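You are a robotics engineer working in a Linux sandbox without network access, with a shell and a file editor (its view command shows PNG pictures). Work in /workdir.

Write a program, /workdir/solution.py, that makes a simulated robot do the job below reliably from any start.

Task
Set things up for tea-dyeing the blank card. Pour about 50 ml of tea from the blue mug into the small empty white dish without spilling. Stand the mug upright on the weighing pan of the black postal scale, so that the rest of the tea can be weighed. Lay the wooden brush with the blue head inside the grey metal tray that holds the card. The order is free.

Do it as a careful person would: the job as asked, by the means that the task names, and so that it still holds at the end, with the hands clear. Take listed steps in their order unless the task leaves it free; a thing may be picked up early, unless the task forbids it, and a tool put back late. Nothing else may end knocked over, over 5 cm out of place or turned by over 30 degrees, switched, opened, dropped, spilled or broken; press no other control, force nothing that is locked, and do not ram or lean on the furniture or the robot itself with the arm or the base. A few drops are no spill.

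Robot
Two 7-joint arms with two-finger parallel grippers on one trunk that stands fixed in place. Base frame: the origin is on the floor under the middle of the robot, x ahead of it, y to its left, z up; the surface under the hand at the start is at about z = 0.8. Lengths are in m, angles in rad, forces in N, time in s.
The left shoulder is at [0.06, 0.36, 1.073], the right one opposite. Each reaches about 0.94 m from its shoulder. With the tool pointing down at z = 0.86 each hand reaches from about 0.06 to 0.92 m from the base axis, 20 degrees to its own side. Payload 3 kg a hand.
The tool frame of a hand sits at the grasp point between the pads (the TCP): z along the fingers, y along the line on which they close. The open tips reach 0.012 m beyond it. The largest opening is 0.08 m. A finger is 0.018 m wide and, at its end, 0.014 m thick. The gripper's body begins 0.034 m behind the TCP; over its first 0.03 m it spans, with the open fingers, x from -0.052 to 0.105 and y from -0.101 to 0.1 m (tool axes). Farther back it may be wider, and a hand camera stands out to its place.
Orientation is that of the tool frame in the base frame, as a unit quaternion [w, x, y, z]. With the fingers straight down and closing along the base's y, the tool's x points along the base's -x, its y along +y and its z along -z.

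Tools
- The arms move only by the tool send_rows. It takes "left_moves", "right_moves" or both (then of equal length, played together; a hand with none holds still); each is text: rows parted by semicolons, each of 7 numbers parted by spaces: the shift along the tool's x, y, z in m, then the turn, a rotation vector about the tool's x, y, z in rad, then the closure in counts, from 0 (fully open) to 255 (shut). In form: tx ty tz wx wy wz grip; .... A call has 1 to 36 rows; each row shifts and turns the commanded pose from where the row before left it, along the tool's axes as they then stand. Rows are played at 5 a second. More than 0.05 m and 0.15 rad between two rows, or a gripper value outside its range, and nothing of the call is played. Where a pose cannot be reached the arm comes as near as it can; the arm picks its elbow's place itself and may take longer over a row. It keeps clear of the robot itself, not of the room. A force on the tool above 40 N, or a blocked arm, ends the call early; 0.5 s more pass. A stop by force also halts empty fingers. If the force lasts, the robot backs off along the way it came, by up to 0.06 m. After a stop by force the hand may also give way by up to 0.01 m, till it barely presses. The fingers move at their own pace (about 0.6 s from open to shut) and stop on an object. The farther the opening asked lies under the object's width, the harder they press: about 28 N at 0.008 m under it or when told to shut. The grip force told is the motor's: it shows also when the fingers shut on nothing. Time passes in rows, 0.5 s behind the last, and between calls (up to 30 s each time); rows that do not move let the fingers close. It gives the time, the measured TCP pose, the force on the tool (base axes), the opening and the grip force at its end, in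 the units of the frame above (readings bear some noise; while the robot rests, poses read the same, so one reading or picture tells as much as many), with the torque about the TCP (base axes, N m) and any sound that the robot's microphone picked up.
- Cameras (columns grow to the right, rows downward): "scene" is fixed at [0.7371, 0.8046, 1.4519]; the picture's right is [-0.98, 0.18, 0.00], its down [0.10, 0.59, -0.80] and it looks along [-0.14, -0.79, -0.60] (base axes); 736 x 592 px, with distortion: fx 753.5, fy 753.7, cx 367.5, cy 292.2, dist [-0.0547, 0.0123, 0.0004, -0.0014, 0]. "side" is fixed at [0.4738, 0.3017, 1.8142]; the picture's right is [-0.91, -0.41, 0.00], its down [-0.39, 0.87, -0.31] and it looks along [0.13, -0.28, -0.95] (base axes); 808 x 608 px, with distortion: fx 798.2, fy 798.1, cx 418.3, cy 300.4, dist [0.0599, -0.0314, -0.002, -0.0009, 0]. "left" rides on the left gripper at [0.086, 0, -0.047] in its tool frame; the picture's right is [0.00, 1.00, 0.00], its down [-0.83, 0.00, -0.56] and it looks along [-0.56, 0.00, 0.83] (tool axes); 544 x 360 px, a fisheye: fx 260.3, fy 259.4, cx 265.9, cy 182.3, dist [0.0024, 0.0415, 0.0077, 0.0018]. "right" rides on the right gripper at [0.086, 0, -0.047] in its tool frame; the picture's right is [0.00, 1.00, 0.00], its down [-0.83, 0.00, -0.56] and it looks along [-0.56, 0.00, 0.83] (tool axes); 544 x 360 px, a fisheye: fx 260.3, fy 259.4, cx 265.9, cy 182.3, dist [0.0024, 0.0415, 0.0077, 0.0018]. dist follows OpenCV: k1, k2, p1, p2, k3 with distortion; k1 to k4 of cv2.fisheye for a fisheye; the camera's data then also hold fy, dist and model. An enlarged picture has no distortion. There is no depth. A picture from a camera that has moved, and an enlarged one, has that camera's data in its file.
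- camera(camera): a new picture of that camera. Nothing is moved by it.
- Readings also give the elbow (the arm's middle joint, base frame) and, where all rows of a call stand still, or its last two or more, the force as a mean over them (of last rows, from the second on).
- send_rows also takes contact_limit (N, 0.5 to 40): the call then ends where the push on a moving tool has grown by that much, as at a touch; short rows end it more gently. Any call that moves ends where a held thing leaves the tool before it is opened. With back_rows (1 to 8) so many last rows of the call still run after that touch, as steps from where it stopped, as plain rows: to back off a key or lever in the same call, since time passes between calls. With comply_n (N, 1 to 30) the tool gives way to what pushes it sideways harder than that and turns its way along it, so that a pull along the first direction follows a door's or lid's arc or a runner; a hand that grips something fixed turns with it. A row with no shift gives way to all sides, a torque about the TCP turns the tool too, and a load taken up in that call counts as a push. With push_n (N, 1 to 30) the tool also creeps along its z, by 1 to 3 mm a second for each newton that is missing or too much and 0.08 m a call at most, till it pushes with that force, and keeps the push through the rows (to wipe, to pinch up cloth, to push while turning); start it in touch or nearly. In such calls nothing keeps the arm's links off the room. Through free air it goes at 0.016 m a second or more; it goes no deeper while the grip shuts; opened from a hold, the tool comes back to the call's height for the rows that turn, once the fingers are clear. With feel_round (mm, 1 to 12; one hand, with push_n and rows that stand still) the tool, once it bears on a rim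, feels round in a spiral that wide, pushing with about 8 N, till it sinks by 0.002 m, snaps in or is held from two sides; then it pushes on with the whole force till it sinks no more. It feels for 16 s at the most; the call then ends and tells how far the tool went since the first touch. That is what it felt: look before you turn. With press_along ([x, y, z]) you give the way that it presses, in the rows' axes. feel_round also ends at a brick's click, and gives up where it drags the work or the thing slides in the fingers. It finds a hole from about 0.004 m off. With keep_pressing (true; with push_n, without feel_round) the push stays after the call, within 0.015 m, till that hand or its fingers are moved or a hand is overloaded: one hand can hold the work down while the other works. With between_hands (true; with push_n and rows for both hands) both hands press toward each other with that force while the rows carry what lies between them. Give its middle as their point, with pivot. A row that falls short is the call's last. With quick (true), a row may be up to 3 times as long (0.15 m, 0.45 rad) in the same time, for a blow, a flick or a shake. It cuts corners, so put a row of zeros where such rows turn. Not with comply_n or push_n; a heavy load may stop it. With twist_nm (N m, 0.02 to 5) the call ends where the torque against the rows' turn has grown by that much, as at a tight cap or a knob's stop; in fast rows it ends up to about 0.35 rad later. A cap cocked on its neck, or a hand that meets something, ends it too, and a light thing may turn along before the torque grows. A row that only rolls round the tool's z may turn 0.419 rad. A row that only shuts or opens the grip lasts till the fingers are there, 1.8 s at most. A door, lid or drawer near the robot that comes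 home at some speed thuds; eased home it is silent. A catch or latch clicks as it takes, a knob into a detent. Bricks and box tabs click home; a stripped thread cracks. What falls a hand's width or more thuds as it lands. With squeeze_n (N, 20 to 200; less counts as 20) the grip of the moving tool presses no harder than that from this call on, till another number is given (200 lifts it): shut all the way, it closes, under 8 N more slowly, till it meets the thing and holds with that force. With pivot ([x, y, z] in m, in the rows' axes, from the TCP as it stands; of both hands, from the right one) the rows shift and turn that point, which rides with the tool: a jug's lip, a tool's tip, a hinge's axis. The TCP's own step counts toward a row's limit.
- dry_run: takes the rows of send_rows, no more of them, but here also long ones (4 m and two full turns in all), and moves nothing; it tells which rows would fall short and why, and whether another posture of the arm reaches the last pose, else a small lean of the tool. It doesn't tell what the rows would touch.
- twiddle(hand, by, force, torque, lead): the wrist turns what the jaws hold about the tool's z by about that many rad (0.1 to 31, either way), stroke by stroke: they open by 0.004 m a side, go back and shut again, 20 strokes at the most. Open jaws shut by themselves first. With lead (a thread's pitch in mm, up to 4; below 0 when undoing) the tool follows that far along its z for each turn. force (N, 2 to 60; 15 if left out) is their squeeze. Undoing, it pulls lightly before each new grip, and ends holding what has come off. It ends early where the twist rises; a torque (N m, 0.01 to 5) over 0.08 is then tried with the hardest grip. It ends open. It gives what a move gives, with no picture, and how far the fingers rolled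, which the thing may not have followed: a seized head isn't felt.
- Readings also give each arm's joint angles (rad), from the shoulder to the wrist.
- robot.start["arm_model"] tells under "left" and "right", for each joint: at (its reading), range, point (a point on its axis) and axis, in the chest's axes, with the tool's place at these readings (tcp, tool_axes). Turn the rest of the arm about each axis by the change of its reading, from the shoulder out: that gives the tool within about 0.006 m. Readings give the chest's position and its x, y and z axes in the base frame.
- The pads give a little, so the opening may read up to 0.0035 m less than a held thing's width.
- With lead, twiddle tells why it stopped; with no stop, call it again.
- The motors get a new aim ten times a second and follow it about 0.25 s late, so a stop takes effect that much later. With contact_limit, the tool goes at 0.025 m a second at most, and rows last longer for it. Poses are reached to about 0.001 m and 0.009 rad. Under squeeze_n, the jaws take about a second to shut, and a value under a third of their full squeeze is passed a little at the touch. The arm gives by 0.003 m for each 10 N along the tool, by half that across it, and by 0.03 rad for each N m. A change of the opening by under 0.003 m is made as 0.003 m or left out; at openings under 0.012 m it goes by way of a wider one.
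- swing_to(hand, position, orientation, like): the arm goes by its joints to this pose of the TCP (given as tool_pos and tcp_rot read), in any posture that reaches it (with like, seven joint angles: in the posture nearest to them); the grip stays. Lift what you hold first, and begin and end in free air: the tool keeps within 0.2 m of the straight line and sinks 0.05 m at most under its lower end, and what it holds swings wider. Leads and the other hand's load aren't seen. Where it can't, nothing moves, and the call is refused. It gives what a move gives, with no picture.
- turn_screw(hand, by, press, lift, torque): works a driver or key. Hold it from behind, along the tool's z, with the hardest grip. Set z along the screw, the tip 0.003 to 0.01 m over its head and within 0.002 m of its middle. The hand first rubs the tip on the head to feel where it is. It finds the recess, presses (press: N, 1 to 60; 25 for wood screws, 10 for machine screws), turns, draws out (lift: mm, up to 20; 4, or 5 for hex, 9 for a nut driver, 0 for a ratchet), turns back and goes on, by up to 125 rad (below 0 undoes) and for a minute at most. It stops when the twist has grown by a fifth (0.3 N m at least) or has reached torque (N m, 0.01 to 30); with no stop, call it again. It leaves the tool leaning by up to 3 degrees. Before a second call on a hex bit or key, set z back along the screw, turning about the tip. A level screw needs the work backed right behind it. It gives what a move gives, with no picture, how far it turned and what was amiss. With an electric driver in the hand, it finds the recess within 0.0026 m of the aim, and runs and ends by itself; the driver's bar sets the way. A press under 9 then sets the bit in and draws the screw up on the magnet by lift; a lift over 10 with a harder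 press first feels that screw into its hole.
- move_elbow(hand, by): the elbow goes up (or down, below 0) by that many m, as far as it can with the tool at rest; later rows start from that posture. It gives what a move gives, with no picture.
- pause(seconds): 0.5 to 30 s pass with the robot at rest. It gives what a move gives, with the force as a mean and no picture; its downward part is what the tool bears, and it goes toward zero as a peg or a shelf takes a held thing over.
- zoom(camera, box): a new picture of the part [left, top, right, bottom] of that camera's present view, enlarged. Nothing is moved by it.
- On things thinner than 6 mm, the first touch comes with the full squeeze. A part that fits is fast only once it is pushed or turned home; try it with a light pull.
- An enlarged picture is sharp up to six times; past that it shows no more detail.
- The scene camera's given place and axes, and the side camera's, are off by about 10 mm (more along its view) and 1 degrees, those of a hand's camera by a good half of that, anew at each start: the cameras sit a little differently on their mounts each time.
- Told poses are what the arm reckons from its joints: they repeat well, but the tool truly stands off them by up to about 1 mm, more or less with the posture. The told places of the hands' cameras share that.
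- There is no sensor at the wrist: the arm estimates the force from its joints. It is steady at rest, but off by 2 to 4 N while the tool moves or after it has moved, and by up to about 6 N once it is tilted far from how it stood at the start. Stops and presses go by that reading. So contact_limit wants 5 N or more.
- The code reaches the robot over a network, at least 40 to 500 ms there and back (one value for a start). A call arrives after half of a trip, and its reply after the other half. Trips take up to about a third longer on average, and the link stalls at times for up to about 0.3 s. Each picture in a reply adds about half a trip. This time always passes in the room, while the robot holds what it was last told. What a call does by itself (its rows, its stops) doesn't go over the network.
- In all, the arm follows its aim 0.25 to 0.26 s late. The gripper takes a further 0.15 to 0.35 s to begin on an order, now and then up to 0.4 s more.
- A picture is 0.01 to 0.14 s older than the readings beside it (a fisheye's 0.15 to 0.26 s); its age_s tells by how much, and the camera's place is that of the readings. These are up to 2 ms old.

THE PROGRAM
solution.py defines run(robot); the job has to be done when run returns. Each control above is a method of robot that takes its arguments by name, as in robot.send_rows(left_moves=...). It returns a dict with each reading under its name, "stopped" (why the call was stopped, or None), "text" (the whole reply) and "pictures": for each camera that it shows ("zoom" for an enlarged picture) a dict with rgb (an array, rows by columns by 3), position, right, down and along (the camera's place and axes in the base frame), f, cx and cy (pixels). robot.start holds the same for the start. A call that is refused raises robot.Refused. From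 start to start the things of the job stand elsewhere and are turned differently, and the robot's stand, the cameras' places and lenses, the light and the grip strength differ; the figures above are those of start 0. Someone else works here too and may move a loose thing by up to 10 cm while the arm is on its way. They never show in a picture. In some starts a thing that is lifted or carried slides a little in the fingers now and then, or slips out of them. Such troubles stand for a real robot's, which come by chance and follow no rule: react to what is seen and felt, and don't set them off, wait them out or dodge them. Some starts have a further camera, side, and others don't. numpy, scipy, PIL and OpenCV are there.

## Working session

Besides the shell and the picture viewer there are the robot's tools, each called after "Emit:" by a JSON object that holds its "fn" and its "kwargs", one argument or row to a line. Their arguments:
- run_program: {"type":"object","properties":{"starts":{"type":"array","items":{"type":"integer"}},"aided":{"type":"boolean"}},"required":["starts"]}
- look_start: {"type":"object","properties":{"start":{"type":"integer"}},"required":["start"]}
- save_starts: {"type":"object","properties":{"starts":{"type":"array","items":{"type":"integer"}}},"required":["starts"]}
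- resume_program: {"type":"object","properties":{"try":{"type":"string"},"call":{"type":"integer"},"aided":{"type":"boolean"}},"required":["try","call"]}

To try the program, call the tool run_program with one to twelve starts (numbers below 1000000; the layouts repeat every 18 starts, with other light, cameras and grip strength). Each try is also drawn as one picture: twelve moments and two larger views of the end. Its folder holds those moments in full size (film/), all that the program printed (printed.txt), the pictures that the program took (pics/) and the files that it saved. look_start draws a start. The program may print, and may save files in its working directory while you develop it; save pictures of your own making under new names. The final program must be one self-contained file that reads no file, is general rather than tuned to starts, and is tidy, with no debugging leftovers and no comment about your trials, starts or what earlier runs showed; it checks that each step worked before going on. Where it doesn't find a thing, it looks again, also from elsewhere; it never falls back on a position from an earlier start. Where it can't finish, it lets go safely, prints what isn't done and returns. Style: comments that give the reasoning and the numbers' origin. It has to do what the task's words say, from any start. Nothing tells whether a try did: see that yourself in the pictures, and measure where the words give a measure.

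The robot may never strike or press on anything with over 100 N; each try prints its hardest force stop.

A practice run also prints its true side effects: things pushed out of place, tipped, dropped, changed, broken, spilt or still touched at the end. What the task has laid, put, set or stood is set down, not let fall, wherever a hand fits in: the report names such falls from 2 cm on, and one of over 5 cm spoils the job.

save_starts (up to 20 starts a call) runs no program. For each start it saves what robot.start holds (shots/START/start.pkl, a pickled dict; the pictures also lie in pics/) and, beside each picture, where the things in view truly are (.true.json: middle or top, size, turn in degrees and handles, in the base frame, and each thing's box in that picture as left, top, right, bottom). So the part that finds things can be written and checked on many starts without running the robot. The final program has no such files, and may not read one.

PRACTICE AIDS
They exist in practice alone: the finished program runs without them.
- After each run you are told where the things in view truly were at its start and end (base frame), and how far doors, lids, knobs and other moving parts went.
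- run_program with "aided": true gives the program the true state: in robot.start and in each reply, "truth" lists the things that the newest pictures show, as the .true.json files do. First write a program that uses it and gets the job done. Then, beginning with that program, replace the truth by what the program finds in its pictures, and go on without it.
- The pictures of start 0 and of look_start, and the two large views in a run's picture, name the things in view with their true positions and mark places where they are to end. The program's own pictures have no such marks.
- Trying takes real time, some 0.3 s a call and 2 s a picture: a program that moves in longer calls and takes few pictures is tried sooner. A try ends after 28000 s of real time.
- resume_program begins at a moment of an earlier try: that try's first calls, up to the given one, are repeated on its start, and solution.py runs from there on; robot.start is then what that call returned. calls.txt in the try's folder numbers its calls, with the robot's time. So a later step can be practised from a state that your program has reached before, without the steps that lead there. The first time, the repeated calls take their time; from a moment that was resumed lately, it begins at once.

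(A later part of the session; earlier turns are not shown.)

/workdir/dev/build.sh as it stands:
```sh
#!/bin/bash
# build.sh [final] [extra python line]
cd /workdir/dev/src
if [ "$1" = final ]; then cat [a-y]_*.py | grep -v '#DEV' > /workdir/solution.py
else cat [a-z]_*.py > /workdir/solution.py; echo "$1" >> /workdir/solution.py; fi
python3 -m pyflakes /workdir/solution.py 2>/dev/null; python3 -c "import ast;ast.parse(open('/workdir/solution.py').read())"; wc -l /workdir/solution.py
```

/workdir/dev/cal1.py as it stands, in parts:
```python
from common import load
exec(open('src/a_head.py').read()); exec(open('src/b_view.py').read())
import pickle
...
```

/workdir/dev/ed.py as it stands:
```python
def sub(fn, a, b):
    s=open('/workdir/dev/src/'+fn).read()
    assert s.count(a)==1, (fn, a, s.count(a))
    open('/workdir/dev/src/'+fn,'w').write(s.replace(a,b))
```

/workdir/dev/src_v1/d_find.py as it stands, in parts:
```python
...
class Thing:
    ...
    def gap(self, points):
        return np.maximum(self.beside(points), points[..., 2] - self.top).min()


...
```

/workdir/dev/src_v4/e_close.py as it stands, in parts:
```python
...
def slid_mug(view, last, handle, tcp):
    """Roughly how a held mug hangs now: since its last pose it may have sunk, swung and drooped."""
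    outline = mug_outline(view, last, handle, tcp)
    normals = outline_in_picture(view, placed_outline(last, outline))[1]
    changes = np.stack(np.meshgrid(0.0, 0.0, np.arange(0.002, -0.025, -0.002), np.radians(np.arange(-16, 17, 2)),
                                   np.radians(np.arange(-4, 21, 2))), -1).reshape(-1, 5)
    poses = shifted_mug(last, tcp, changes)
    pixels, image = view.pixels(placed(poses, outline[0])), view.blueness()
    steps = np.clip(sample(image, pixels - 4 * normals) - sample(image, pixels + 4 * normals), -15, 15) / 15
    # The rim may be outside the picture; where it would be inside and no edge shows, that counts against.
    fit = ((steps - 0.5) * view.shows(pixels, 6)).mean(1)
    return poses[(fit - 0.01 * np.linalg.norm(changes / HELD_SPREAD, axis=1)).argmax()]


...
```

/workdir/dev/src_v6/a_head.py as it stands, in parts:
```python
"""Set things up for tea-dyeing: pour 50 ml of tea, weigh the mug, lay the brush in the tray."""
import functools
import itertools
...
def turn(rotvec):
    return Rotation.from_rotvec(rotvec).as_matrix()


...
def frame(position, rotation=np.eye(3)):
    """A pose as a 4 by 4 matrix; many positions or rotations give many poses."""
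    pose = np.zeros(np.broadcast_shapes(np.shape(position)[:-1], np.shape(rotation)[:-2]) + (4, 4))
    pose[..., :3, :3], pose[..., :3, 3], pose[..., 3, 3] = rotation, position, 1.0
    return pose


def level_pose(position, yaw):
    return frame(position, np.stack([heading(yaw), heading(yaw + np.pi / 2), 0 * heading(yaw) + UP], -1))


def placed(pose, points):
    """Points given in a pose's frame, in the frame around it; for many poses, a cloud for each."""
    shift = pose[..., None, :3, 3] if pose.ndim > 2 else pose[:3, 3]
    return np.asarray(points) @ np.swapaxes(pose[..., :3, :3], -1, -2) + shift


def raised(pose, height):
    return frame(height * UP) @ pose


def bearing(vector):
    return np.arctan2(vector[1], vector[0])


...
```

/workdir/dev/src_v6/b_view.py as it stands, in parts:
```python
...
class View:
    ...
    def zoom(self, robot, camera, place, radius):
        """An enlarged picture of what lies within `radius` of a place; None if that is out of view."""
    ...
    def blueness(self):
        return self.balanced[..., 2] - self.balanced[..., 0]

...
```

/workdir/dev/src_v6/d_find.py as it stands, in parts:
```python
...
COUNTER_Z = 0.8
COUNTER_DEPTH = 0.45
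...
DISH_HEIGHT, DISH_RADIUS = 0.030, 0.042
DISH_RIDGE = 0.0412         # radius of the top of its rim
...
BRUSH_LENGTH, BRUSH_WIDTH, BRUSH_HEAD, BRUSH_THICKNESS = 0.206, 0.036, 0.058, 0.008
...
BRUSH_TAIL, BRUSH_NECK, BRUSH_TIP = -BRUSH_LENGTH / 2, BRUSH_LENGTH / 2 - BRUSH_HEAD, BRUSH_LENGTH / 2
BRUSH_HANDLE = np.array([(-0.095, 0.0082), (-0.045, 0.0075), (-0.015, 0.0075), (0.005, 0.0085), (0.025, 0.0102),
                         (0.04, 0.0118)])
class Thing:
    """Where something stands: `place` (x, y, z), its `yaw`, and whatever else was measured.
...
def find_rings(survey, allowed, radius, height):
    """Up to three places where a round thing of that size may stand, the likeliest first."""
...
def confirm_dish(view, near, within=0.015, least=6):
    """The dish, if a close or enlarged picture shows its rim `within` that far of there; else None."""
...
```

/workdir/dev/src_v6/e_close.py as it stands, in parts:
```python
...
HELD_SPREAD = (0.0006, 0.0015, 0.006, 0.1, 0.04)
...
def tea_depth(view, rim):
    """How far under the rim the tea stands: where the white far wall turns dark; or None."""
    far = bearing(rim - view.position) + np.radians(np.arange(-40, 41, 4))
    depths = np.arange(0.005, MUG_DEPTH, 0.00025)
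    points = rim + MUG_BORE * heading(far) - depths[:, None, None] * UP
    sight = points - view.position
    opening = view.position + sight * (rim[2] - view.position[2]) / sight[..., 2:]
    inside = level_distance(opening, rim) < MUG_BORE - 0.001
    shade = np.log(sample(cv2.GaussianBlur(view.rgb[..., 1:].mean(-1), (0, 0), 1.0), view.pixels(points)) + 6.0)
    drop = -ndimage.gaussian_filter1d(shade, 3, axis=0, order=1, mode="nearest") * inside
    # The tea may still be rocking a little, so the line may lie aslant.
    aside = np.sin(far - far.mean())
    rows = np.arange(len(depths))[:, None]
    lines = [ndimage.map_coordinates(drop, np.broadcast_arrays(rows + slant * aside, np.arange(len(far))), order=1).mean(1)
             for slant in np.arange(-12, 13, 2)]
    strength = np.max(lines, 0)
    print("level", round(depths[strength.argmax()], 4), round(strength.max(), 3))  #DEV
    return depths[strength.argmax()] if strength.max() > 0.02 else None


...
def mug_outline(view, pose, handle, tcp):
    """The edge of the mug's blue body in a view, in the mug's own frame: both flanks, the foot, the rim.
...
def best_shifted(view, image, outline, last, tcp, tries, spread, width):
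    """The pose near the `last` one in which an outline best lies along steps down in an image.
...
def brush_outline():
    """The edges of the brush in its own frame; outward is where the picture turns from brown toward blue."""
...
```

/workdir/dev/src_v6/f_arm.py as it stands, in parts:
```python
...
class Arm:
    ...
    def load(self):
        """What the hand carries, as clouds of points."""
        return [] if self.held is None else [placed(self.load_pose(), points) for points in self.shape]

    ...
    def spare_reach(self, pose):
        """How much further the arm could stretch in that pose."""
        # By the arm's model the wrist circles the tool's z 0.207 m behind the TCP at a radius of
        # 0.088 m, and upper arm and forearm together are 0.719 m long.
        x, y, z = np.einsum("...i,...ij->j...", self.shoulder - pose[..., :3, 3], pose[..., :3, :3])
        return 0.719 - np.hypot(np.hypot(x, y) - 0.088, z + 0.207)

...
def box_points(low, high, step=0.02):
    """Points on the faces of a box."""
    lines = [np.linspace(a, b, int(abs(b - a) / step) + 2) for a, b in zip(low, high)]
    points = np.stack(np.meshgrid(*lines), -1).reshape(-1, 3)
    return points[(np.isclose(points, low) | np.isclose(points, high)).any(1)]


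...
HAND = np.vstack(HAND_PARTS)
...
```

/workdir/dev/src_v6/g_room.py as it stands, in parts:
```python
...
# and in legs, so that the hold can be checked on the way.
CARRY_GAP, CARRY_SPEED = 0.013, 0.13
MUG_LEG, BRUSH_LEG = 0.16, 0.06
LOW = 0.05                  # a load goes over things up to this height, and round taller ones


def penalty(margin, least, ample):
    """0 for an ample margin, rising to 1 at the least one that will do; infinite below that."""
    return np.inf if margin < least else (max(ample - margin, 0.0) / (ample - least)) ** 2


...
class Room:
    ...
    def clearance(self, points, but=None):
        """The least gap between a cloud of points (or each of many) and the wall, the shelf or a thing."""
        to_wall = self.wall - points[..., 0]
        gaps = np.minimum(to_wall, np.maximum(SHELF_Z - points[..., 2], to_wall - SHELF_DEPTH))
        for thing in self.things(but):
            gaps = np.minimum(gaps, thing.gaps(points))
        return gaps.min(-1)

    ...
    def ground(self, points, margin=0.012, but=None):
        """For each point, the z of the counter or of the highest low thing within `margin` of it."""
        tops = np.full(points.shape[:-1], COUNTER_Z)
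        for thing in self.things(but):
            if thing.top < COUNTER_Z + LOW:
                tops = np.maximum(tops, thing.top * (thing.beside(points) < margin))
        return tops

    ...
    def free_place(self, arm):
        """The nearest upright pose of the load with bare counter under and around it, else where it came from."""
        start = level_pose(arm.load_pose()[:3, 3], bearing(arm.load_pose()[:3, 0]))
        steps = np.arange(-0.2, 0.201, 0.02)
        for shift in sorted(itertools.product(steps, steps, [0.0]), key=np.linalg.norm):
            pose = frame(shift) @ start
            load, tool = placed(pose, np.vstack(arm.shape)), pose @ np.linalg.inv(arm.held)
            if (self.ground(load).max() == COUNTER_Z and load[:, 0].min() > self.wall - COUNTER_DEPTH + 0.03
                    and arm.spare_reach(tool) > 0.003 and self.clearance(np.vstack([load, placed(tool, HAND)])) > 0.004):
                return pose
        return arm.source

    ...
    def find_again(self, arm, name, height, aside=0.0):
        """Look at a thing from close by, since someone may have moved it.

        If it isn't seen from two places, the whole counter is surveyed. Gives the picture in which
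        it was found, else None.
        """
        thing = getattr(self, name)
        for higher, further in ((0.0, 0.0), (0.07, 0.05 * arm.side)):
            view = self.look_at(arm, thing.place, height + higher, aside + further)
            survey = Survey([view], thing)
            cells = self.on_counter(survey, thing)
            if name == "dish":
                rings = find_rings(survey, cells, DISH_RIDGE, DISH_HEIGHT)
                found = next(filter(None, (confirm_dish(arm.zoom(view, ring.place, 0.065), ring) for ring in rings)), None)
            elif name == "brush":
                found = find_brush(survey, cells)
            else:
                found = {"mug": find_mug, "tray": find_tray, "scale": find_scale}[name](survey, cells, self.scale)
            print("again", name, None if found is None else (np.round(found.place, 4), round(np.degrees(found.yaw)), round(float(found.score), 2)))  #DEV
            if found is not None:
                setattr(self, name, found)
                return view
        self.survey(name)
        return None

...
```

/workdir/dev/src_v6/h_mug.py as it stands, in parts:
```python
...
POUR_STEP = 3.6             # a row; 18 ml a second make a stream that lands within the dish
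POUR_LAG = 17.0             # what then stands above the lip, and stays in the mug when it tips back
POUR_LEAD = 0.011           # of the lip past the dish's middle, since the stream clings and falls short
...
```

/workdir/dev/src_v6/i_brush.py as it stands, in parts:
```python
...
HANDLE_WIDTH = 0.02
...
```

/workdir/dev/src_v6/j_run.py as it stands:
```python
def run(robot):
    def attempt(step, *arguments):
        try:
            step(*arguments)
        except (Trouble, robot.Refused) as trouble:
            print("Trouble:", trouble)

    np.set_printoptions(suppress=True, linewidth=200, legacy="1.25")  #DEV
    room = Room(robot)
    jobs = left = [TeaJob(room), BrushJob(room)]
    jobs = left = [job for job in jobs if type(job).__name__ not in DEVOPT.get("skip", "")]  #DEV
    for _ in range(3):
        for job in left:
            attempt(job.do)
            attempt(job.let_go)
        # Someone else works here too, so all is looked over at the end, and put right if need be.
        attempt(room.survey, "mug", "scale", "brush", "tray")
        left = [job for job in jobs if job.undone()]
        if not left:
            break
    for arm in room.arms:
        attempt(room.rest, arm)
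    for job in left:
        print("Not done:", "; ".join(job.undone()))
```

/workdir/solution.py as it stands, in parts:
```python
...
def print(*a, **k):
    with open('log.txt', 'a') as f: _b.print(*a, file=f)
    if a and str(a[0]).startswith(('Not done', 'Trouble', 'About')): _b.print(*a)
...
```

```bash
cd /workdir/runs && for d in 04[0-3]_* 039_* 03[01]_*; do echo -n "$d: "; grep -h "^volume" $d/log.txt $d/*/log.txt 2>/dev/null | awk '{printf "%s/%s ", $2, $4}'; echo; done; ls 043_start7202; cat 043_start7202/printed.txt
```

```text
040_start4: 177.3/0.0 120.1/57.3 
041_start12: 
041_start9: 
042_start1: 
042_start12: 
042_start13: 
042_start15: 
042_start7: 
042_start9: 
043_start5408: 180.1/0.0 126.5/53.6 
043_start7200: 178.3/0.0 124.7/53.6 
043_start7202: 178.3/0.0 122.8/55.4 
043_start7205: 179.2/0.0 126.5/52.6 
043_start7212: 181.0/0.0 130.2/50.8 
043_start7213: 180.1/0.0 127.5/52.6 
043_start7214: 182.0/0.0 129.3/52.6 
043_start7215: 180.1/0.0 127.5/52.6 
043_start7216: 178.3/0.0 124.7/53.6 
043_start7217: 181.0/0.0 129.3/51.7 
039_start13: 179.2/0.0 126.5/52.6 
039_start15: 179.2/0.0 124.7/54.5 
039_start4: 177.3/0.0 121.9/55.4 
039_start5: 181.0/0.0 132.1/49.0 
030_start5400: 180.1/0.0 126.5/53.6 
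030_start5401: 176.4/0.0 121.9/54.5 
030_start5402: 178.3/0.0 124.7/53.6 
030_start5403: 179.2/0.0 128.4/50.8 
030_start5404: 181.0/0.0 130.2/50.8 
030_start5405: 177.3/0.0 124.7/52.6 
030_start5406: 180.1/0.0 133.0/47.1 
030_start5407: 181.0/0.0 131.2/49.9 
030_start5408: 180.1/0.0 179.2/0.0 178.3/0.0 179.2/0.0 126.5/52.6 
031_start5409: 184.7/0.0 138.5/46.2 
031_start5410: 182.0/0.0 130.2/51.7 
031_start5411: 180.1/0.0 130.2/49.9 
031_start5412: 183.8/0.0 135.8/48.0 
031_start5413: 178.3/0.0 124.7/53.6 
031_start5414: 182.0/0.0 134.9/47.1 
031_start5415: 181.0/0.0 131.2/49.9 
031_start5416: 180.1/0.0 133.0/47.1 
031_start5417: 179.2/0.0 126.5/52.6 
calls.txt
display1.png
film
film.png
log.txt
pics
printed.txt
rec01_confirm_dish.pkl
rec02_confirm_dish.pkl
rec03_confirm_dish.pkl
rec04_fit_rim.pkl
rec05_tea_depth.pkl
rec06_fit_mug.pkl
rec07_fit_mug.pkl
rec08_fit_mug.pkl
rec09_fit_mug.pkl
rec10_fit_mug.pkl
rec11_confirm_dish.pkl
rec12_fit_mug.pkl
rec13_fit_mug.pkl
rec14_fit_mug.pkl
rec15_fit_mug.pkl
rec16_still_there.pkl
rec17_fit_rim.pkl
rec18_tea_depth.pkl
rec19_shows_brush.pkl
rec20_held_brush.pkl
rec21_held_brush.pkl
rec22_held_brush.pkl
rec23_held_brush.pkl
rec24_held_brush.pkl
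rec25_held_brush.pkl
rec26_held_brush.pkl
rec27_held_brush.pkl
rec28_held_brush.pkl
rec29_held_brush.pkl
rec30_still_there.pkl
solution.py
```

```bash
cd /workdir/dev && ./build.sh final && awk 'length > 120 {print FILENAME": "FNR": "length}' /workdir/solution.py; cat sm.py; cat disp.py; cat lg.sh bl.sh
```

```text
1863 /workdir/solution.py
/workdir/solution.py: 638: 123
/workdir/solution.py: 655: 123
/workdir/solution.py: 723: 123
/workdir/solution.py: 732: 124
/workdir/solution.py: 748: 126
/workdir/solution.py: 1062: 121
/workdir/solution.py: 1177: 123
/workdir/solution.py: 1325: 121
/workdir/solution.py: 1538: 124
/workdir/solution.py: 1539: 124
/workdir/solution.py: 1645: 122
/workdir/solution.py: 1689: 124
/workdir/solution.py: 1798: 124
import sys,glob,re
for d in sorted(glob.glob('/workdir/runs/%03d_*'%int(sys.argv[1])),key=lambda d:int(d.split('start')[-1])):
    L=open(d+'/log.txt').read().splitlines(); o=[]; last=None
    for l in L:
        w=l.split()
        if not w: continue
        if w[0]=='wall': o.append('S'+''.join('-'+n[0] for n in ('scale','tray','dish','mug','brush') if n+' None' in l))
        elif w[0]=='dish': o.append('d%s/%s'%(w[-3][1:],w[-1]))
        elif w[0]=='pinched': o.append('P'+arm); last=None
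        elif w[0]=='pinch': arm=w[1][0]
        elif w[0]=='grasp': g='G%s(%s)'%(w[1][0],w[2])
        elif w[0]=='shut': o.append(g+w[1][3:])
        elif w[0]=='held':
            z=float(re.findall(r'\[([^\]]*)\]',l)[0].split()[2])
            if last is None or abs(z-last)>1.5: o.append('z%.0f'%z)
            last=z
        elif w[0]=='pour': o.append('POUR')
        elif w[0]=='volume': o.append('v%s/%s'%(w[1],w[3]))
        elif w[0]=='there': o.append('t'+re.findall(r'\] ([-\d.]+)',l)[0])
        elif w[0]=='again': o.append('a'+w[1][0]+('!' if 'None' in l else ''))
        elif w[0]=='shows': o.append(w[1][0]+w[2]+':'+w[3])
        elif w[0]=='laid': o.append('laid'+w[-1])
        elif w[0] in('missed','detour','dry','Not','About','slide','Trouble:'): o.append(w[0].upper())
        elif w[0]=='stopped': o.append('x')
        elif w[0]=='leg': o.append('.')
    print(d.split('start')[-1],' '.join(o).replace('. .','..').replace('. .','..'))
import sys,glob,cv2,numpy as np,re
ims=[]
for d in sorted(glob.glob('/workdir/runs/%03d_*'%int(sys.argv[1])),key=lambda d:int(d.split('start')[-1])):
    for f in sorted(glob.glob(d+'/**/display*.png',recursive=True)):
        im=cv2.imread(f); cv2.putText(im,d.split('/')[-1].replace('_start',' s'),(2,105),0,0.5,(0,0,255),1,cv2.LINE_AA); ims.append(im)
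while len(ims)%6 and len(ims)>6: ims.append(ims[0]*0)
cv2.imwrite('/workdir/dev/m.png',np.vstack([np.hstack(ims[i:i+6]) for i in range(0,len(ims),6)]))
#!/bin/bash
# lg.sh RUN [pattern-to-drop]
for d in /workdir/runs/$1*; do echo "== $d"; grep -v "^mugfit\|^rim\|^level${2:+\\|$2}" $d/log.txt | cut -c1-${W:-150}; done
#!/bin/bash
# bl.sh RUN : the brush's part of the logs
F='s/array//;s/the force on the tool changed by as much as was asked; the commanded pose now lies on the row.s line, as far along as t//'
for d in /workdir/runs/$1*; do echo == $d; sed -n '/again brush/,$p' $d/log.txt | grep -v "^leg\|hangs\|^wall\|^again tray\|^left_\|^there\|^detour\|^shows blue" | sed "$F" | cut -c1-${3:-140} | head -${2:-60}; done
```

```bash
cd /workdir/dev && awk 'length > 120 {print FNR": "$0}' /workdir/solution.py; cat ed.py; ls /workdir/runs/043_start7202/film /workdir/runs/043_start7202/pics | head -80; python3 - <<'E'
import ast,re,collections
src=open('/workdir/solution.py').read()
t=ast.parse(src)
names=collections.Counter(re.findall(r'[A-Za-z_][A-Za-z_0-9]*',src))
for n in ast.walk(t):
    if isinstance(n,(ast.FunctionDef,ast.ClassDef)) and names[n.name]<2: print('unused def',n.name)
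    if isinstance(n,ast.Name) and isinstance(n.ctx,ast.Store) and names[n.id]<2: print('unused',n.id,n.lineno)
    if isinstance(n,ast.Attribute) and isinstance(n.ctx,ast.Store) and names[n.attr]<2: print('unused attr',n.attr,n.lineno)
# per function unused locals / args
for f in ast.walk(t):
    if isinstance(f,ast.FunctionDef):
        st={n.id for n in ast.walk(f) if isinstance(n,ast.Name) and isinstance(n.ctx,ast.Store)}|{a.arg for a in f.args.args}
        ld={n.id for n in ast.walk(f) if isinstance(n,ast.Name) and isinstance(n.ctx,ast.Load)}
        u=st-ld-{'_','self'}
        if u: print(f.name,u)
# attributes stored but never loaded
sa={n.attr for n in ast.walk(t) if isinstance(n,ast.Attribute) and isinstance(n.ctx,ast.Store)}
la={n.attr for n in ast.walk(t) if isinstance(n,ast.Attribute) and isinstance(n.ctx,ast.Load)}
print(sa-la)
E
```

```text
638:     lines = [ndimage.map_coordinates(drop, np.broadcast_arrays(rows + slant * aside, np.arange(len(far))), order=1).mean(1)
655:     return level_pose(middle, bearing(axis)) @ frame(np.zeros(3), turn([0.0, -np.clip(axis[2], -steepest, steepest), 0.0]))
723:     return best_shifted(view, view.blueness() / 15, mug_outline(view, last, handle, tcp), last, tcp, tries, HELD_SPREAD, 4)
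732:         rows += [((at, side * np.interp(at, *BRUSH_HANDLE.T), -0.001), x, side * y) for at in np.arange(-0.09, 0.041, 0.01)]
748:     return best_shifted(view, (red - blue) / 0.6, brush_outline(), last, tcp, tries, (0.005, 0.002, 0.005, 1, 0.15, 0.1), 2.5)
1062:                     and arm.spare_reach(tool) > 0.003 and self.clearance(np.vstack([load, placed(tool, HAND)])) > 0.004):
1177:                 found = next(filter(None, (confirm_dish(arm.zoom(view, ring.place, 0.065), ring) for ring in rings)), None)
1325:                 cost = 0.3 * abs(yaw - outward) + 30 * nearer + penalty(arm.spare_reach(raised(pose, 0.06)), 0.005, 0.03)
1538: BRUSH = np.vstack([box_points((BRUSH_TAIL, -HANDLE_WIDTH / 2, -BRUSH_THICKNESS), (BRUSH_NECK, HANDLE_WIDTH / 2, 0.0), 0.03),
1539:                    box_points((BRUSH_NECK, -BRUSH_WIDTH / 2, -BRUSH_THICKNESS), (BRUSH_TIP, BRUSH_WIDTH / 2, 0.003), 0.03)])
1645:         """The room for a hand `along` the brush once it is shifted, less a little for the way; -inf if that is barred."""
1689:             for spot, yaw, pitch in itertools.product(spots, np.radians(np.arange(-80, 81, 20)), (0, 0.1, 0.25, 0.4, 0.55)):
1798:         room.brush = Thing((*lying[:2, 3], COUNTER_Z + BRUSH_THICKNESS), bearing(lying[:3, 0]), (BRUSH_LENGTH, BRUSH_WIDTH))
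def sub(fn, a, b):
    s=open('/workdir/dev/src/'+fn).read()
    assert s.count(a)==1, (fn, a, s.count(a))
    open('/workdir/dev/src/'+fn,'w').write(s.replace(a,b))
/workdir/runs/043_start7202/film:
00_0s.png
01_19s.png
02_32s.png
03_49s.png
04_63s.png
05_75s.png
06_96s.png
07_109s.png
08_124s.png
09_142s.png
10_161s.png
11_173s.png

/workdir/runs/043_start7202/pics:
000_left.json
000_left.png
000_right.json
000_right.png
000_scene.json
000_scene.png
000_side.json
000_side.png
003_left.json
003_left.png
004_right.json
004_right.png
005_zoom.json
005_zoom.png
007_zoom.json
007_zoom.png
008_zoom.json
008_zoom.png
014_left.json
014_left.png
015_zoom.json
015_zoom.png
019_left.json
019_left.png
022_left.json
022_left.png
025_left.json
025_left.png
029_left.json
029_left.png
031_left.json
031_left.png
032_zoom.json
032_zoom.png
035_left.json
035_left.png
039_left.json
039_left.png
043_left.json
043_left.png
045_left.json
045_left.png
054_left.json
054_left.png
055_zoom.json
055_zoom.png
059_left.json
059_left.png
062_left.json
062_left.png
063_zoom.json
063_zoom.png
064_zoom.json
064_zoom.png
069_right.json
069_right.png
073_right.json
073_right.png
080_right.json
080_right.png
084_right.json
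084_right.png
087_right.json
087_right.png
089_right.json
set()
```

```bash
cd /workdir/dev && python3 - <<'E'
from ed import sub
sub('e_close.py','''    aside = np.sin(far - far.mean())
    rows = np.arange(len(depths))[:, None]
    lines = [ndimage.map_coordinates(drop, np.broadcast_arrays(rows + slant * aside, np.arange(len(far))), order=1).mean(1)
             for slant in np.arange(-12, 13, 2)]
''','''    aside, (rows, columns) = np.sin(far - far.mean()), np.indices(drop.shape)
    lines = [ndimage.map_coordinates(drop, [rows + slant * aside, columns], order=1).mean(1)
             for slant in np.arange(-12, 13, 2)]
''')
sub('e_close.py','''    return level_pose(middle, bearing(axis)) @ frame(np.zeros(3), turn([0.0, -np.clip(axis[2], -steepest, steepest), 0.0]))
''','''    slope = np.clip(axis[2], -steepest, steepest)
    return level_pose(middle, bearing(axis)) @ frame(np.zeros(3), turn([0.0, -slope, 0.0]))
''')
sub('e_close.py','''    return best_shifted(view, view.blueness() / 15, mug_outline(view, last, handle, tcp), last, tcp, tries, HELD_SPREAD, 4)
''','''    outline = mug_outline(view, last, handle, tcp)
    return best_shifted(view, view.blueness() / 15, outline, last, tcp, tries, HELD_SPREAD, 4)
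''')
sub('e_close.py','''        rows += [((at, side * np.interp(at, *BRUSH_HANDLE.T), -0.001), x, side * y) for at in np.arange(-0.09, 0.041, 0.01)]
''','''        rows += [((at, side * np.interp(at, *BRUSH_HANDLE.T), -0.001), x, side * y)
                 for at in np.arange(-0.09, 0.041, 0.01)]
''')
sub('e_close.py','''    return best_shifted(view, (red - blue) / 0.6, brush_outline(), last, tcp, tries, (0.005, 0.002, 0.005, 1, 0.15, 0.1), 2.5)
''','''    spread = (0.005, 0.002, 0.005, 1.0, 0.15, 0.1)
    return best_shifted(view, (red - blue) / 0.6, brush_outline(), last, tcp, tries, spread, 2.5)
''')
sub('g_room.py','''            if (self.ground(load).max() == COUNTER_Z and load[:, 0].min() > self.wall - COUNTER_DEPTH + 0.03
                    and arm.spare_reach(tool) > 0.003 and self.clearance(np.vstack([load, placed(tool, HAND)])) > 0.004):
                return pose
''','''            bare = self.ground(load).max() == COUNTER_Z and load[:, 0].min() > self.wall - COUNTER_DEPTH + 0.03
            if bare and arm.spare_reach(tool) > 0.003 and self.clearance(np.vstack([load, placed(tool, HAND)])) > 0.004:
                return pose
''')
sub('g_room.py','''                rings = find_rings(survey, cells, DISH_RIDGE, DISH_HEIGHT)
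                found = next(filter(None, (confirm_dish(arm.zoom(view, ring.place, 0.065), ring) for ring in rings)), None)
''','''                dishes = (confirm_dish(arm.zoom(view, ring.place, 0.065), ring)
                          for ring in find_rings(survey, cells, DISH_RIDGE, DISH_HEIGHT))
                found = next(filter(None, dishes), None)
''')
sub('h_mug.py','''                cost = 0.3 * abs(yaw - outward) + 30 * nearer + penalty(arm.spare_reach(raised(pose, 0.06)), 0.005, 0.03)
''','''                cost = (0.3 * abs(yaw - outward) + 30 * nearer
                        + penalty(arm.spare_reach(raised(pose, 0.06)), 0.005, 0.03))
''')
sub('i_brush.py','''BRUSH = np.vstack([box_points((BRUSH_TAIL, -HANDLE_WIDTH / 2, -BRUSH_THICKNESS), (BRUSH_NECK, HANDLE_WIDTH / 2, 0.0), 0.03),
                   box_points((BRUSH_NECK, -BRUSH_WIDTH / 2, -BRUSH_THICKNESS), (BRUSH_TIP, BRUSH_WIDTH / 2, 0.003), 0.03)])
''','''BRUSH = np.vstack([box_points((first, -width / 2, -BRUSH_THICKNESS), (last, width / 2, top), 0.03)
                   for first, last, width, top in ((BRUSH_TAIL, BRUSH_NECK, HANDLE_WIDTH, 0.0),
                                                   (BRUSH_NECK, BRUSH_TIP, BRUSH_WIDTH, 0.003))])
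''')
sub('i_brush.py','''"""The room for a hand `along` the brush once it is shifted, less a little for the way; -inf if that is barred."""''',
 '''"""The room for a hand `along` the shifted brush, less a little for the way; -inf if the way is barred."""''')
sub('i_brush.py','''            for spot, yaw, pitch in itertools.product(spots, np.radians(np.arange(-80, 81, 20)), (0, 0.1, 0.25, 0.4, 0.55)):
''','''            for spot, yaw, pitch in itertools.product(spots, np.radians(np.arange(-80, 81, 20)),
                                                      (0.0, 0.1, 0.25, 0.4, 0.55)):
''')
sub('i_brush.py','''        room.brush = Thing((*lying[:2, 3], COUNTER_Z + BRUSH_THICKNESS), bearing(lying[:3, 0]), (BRUSH_LENGTH, BRUSH_WIDTH))
''','''        room.brush = Thing((*lying[:2, 3], COUNTER_Z + BRUSH_THICKNESS), bearing(lying[:3, 0]),
                           (BRUSH_LENGTH, BRUSH_WIDTH))
''')
sub('g_room.py','''CARRY_GAP, CARRY_SPEED = 0.013, 0.13
MUG_LEG, BRUSH_LEG = 0.16, 0.06
''','''CARRY_GAP, CARRY_SPEED = 0.013, 0.13
# The brush's legs are the shorter: when it tips in the fingers, its far end sinks by more than the gap.
MUG_LEG, BRUSH_LEG = 0.16, 0.06
''')
sub('h_mug.py','POUR_LAG = 17.0 ','POUR_LAG = 14.5 ')
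E
grep -n "def run" -B3 src/j_run.py; head -5 src/j_run.py | cat -A | head; tail -3 src/i_brush.py | cat -A
```

```text
1:def run(robot):
def run(robot):$
    def attempt(step, *arguments):$
        try:$
            step(*arguments)$
        except (Trouble, robot.Refused) as trouble:$
                self.lay_down()$
            self.let_go()$
$
```

```bash
cd /workdir/dev && python3 - <<'E'
from ed import sub
sub('j_run.py','''def run(robot):
    def attempt(step, *arguments):
        try:
            step(*arguments)
        except (Trouble, robot.Refused) as trouble:
            print("Trouble:", trouble)

''','''
# ------------------------------------------------------------------ the whole job

def attempt(step, *arguments):
    """Do a step. However it fails, the program goes on, since a load may still have to be set down."""
    try:
        step(*arguments)
    except Exception as trouble:
        print(f"{type(trouble).__name__}: {trouble}")
        if not isinstance(trouble, Trouble): import traceback; print("Trouble", traceback.format_exc())  #DEV


def run(robot):
''')
sub('a_head.py','''"""Set things up for tea-dyeing: pour 50 ml of tea, weigh the mug, lay the brush in the tray."""
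''','''"""Set things up for tea-dyeing: pour 50 ml of tea, stand the mug on the scale, lay the brush in the tray.

The hands' cameras map the counter, and each thing is found again from close by before it is touched.
The tea's level, seen in the mug, gives the tilt for the pour, and afterwards tells how much has gone.
The things' sizes were measured on the things themselves; their places always come from the pictures.
Lengths are in m and angles in rad, in the base frame unless a comment names another.
"""
''')
E
./build.sh "DEVOPT.update(record=False,display=True)"
```

```text
1957 /workdir/solution.py
```

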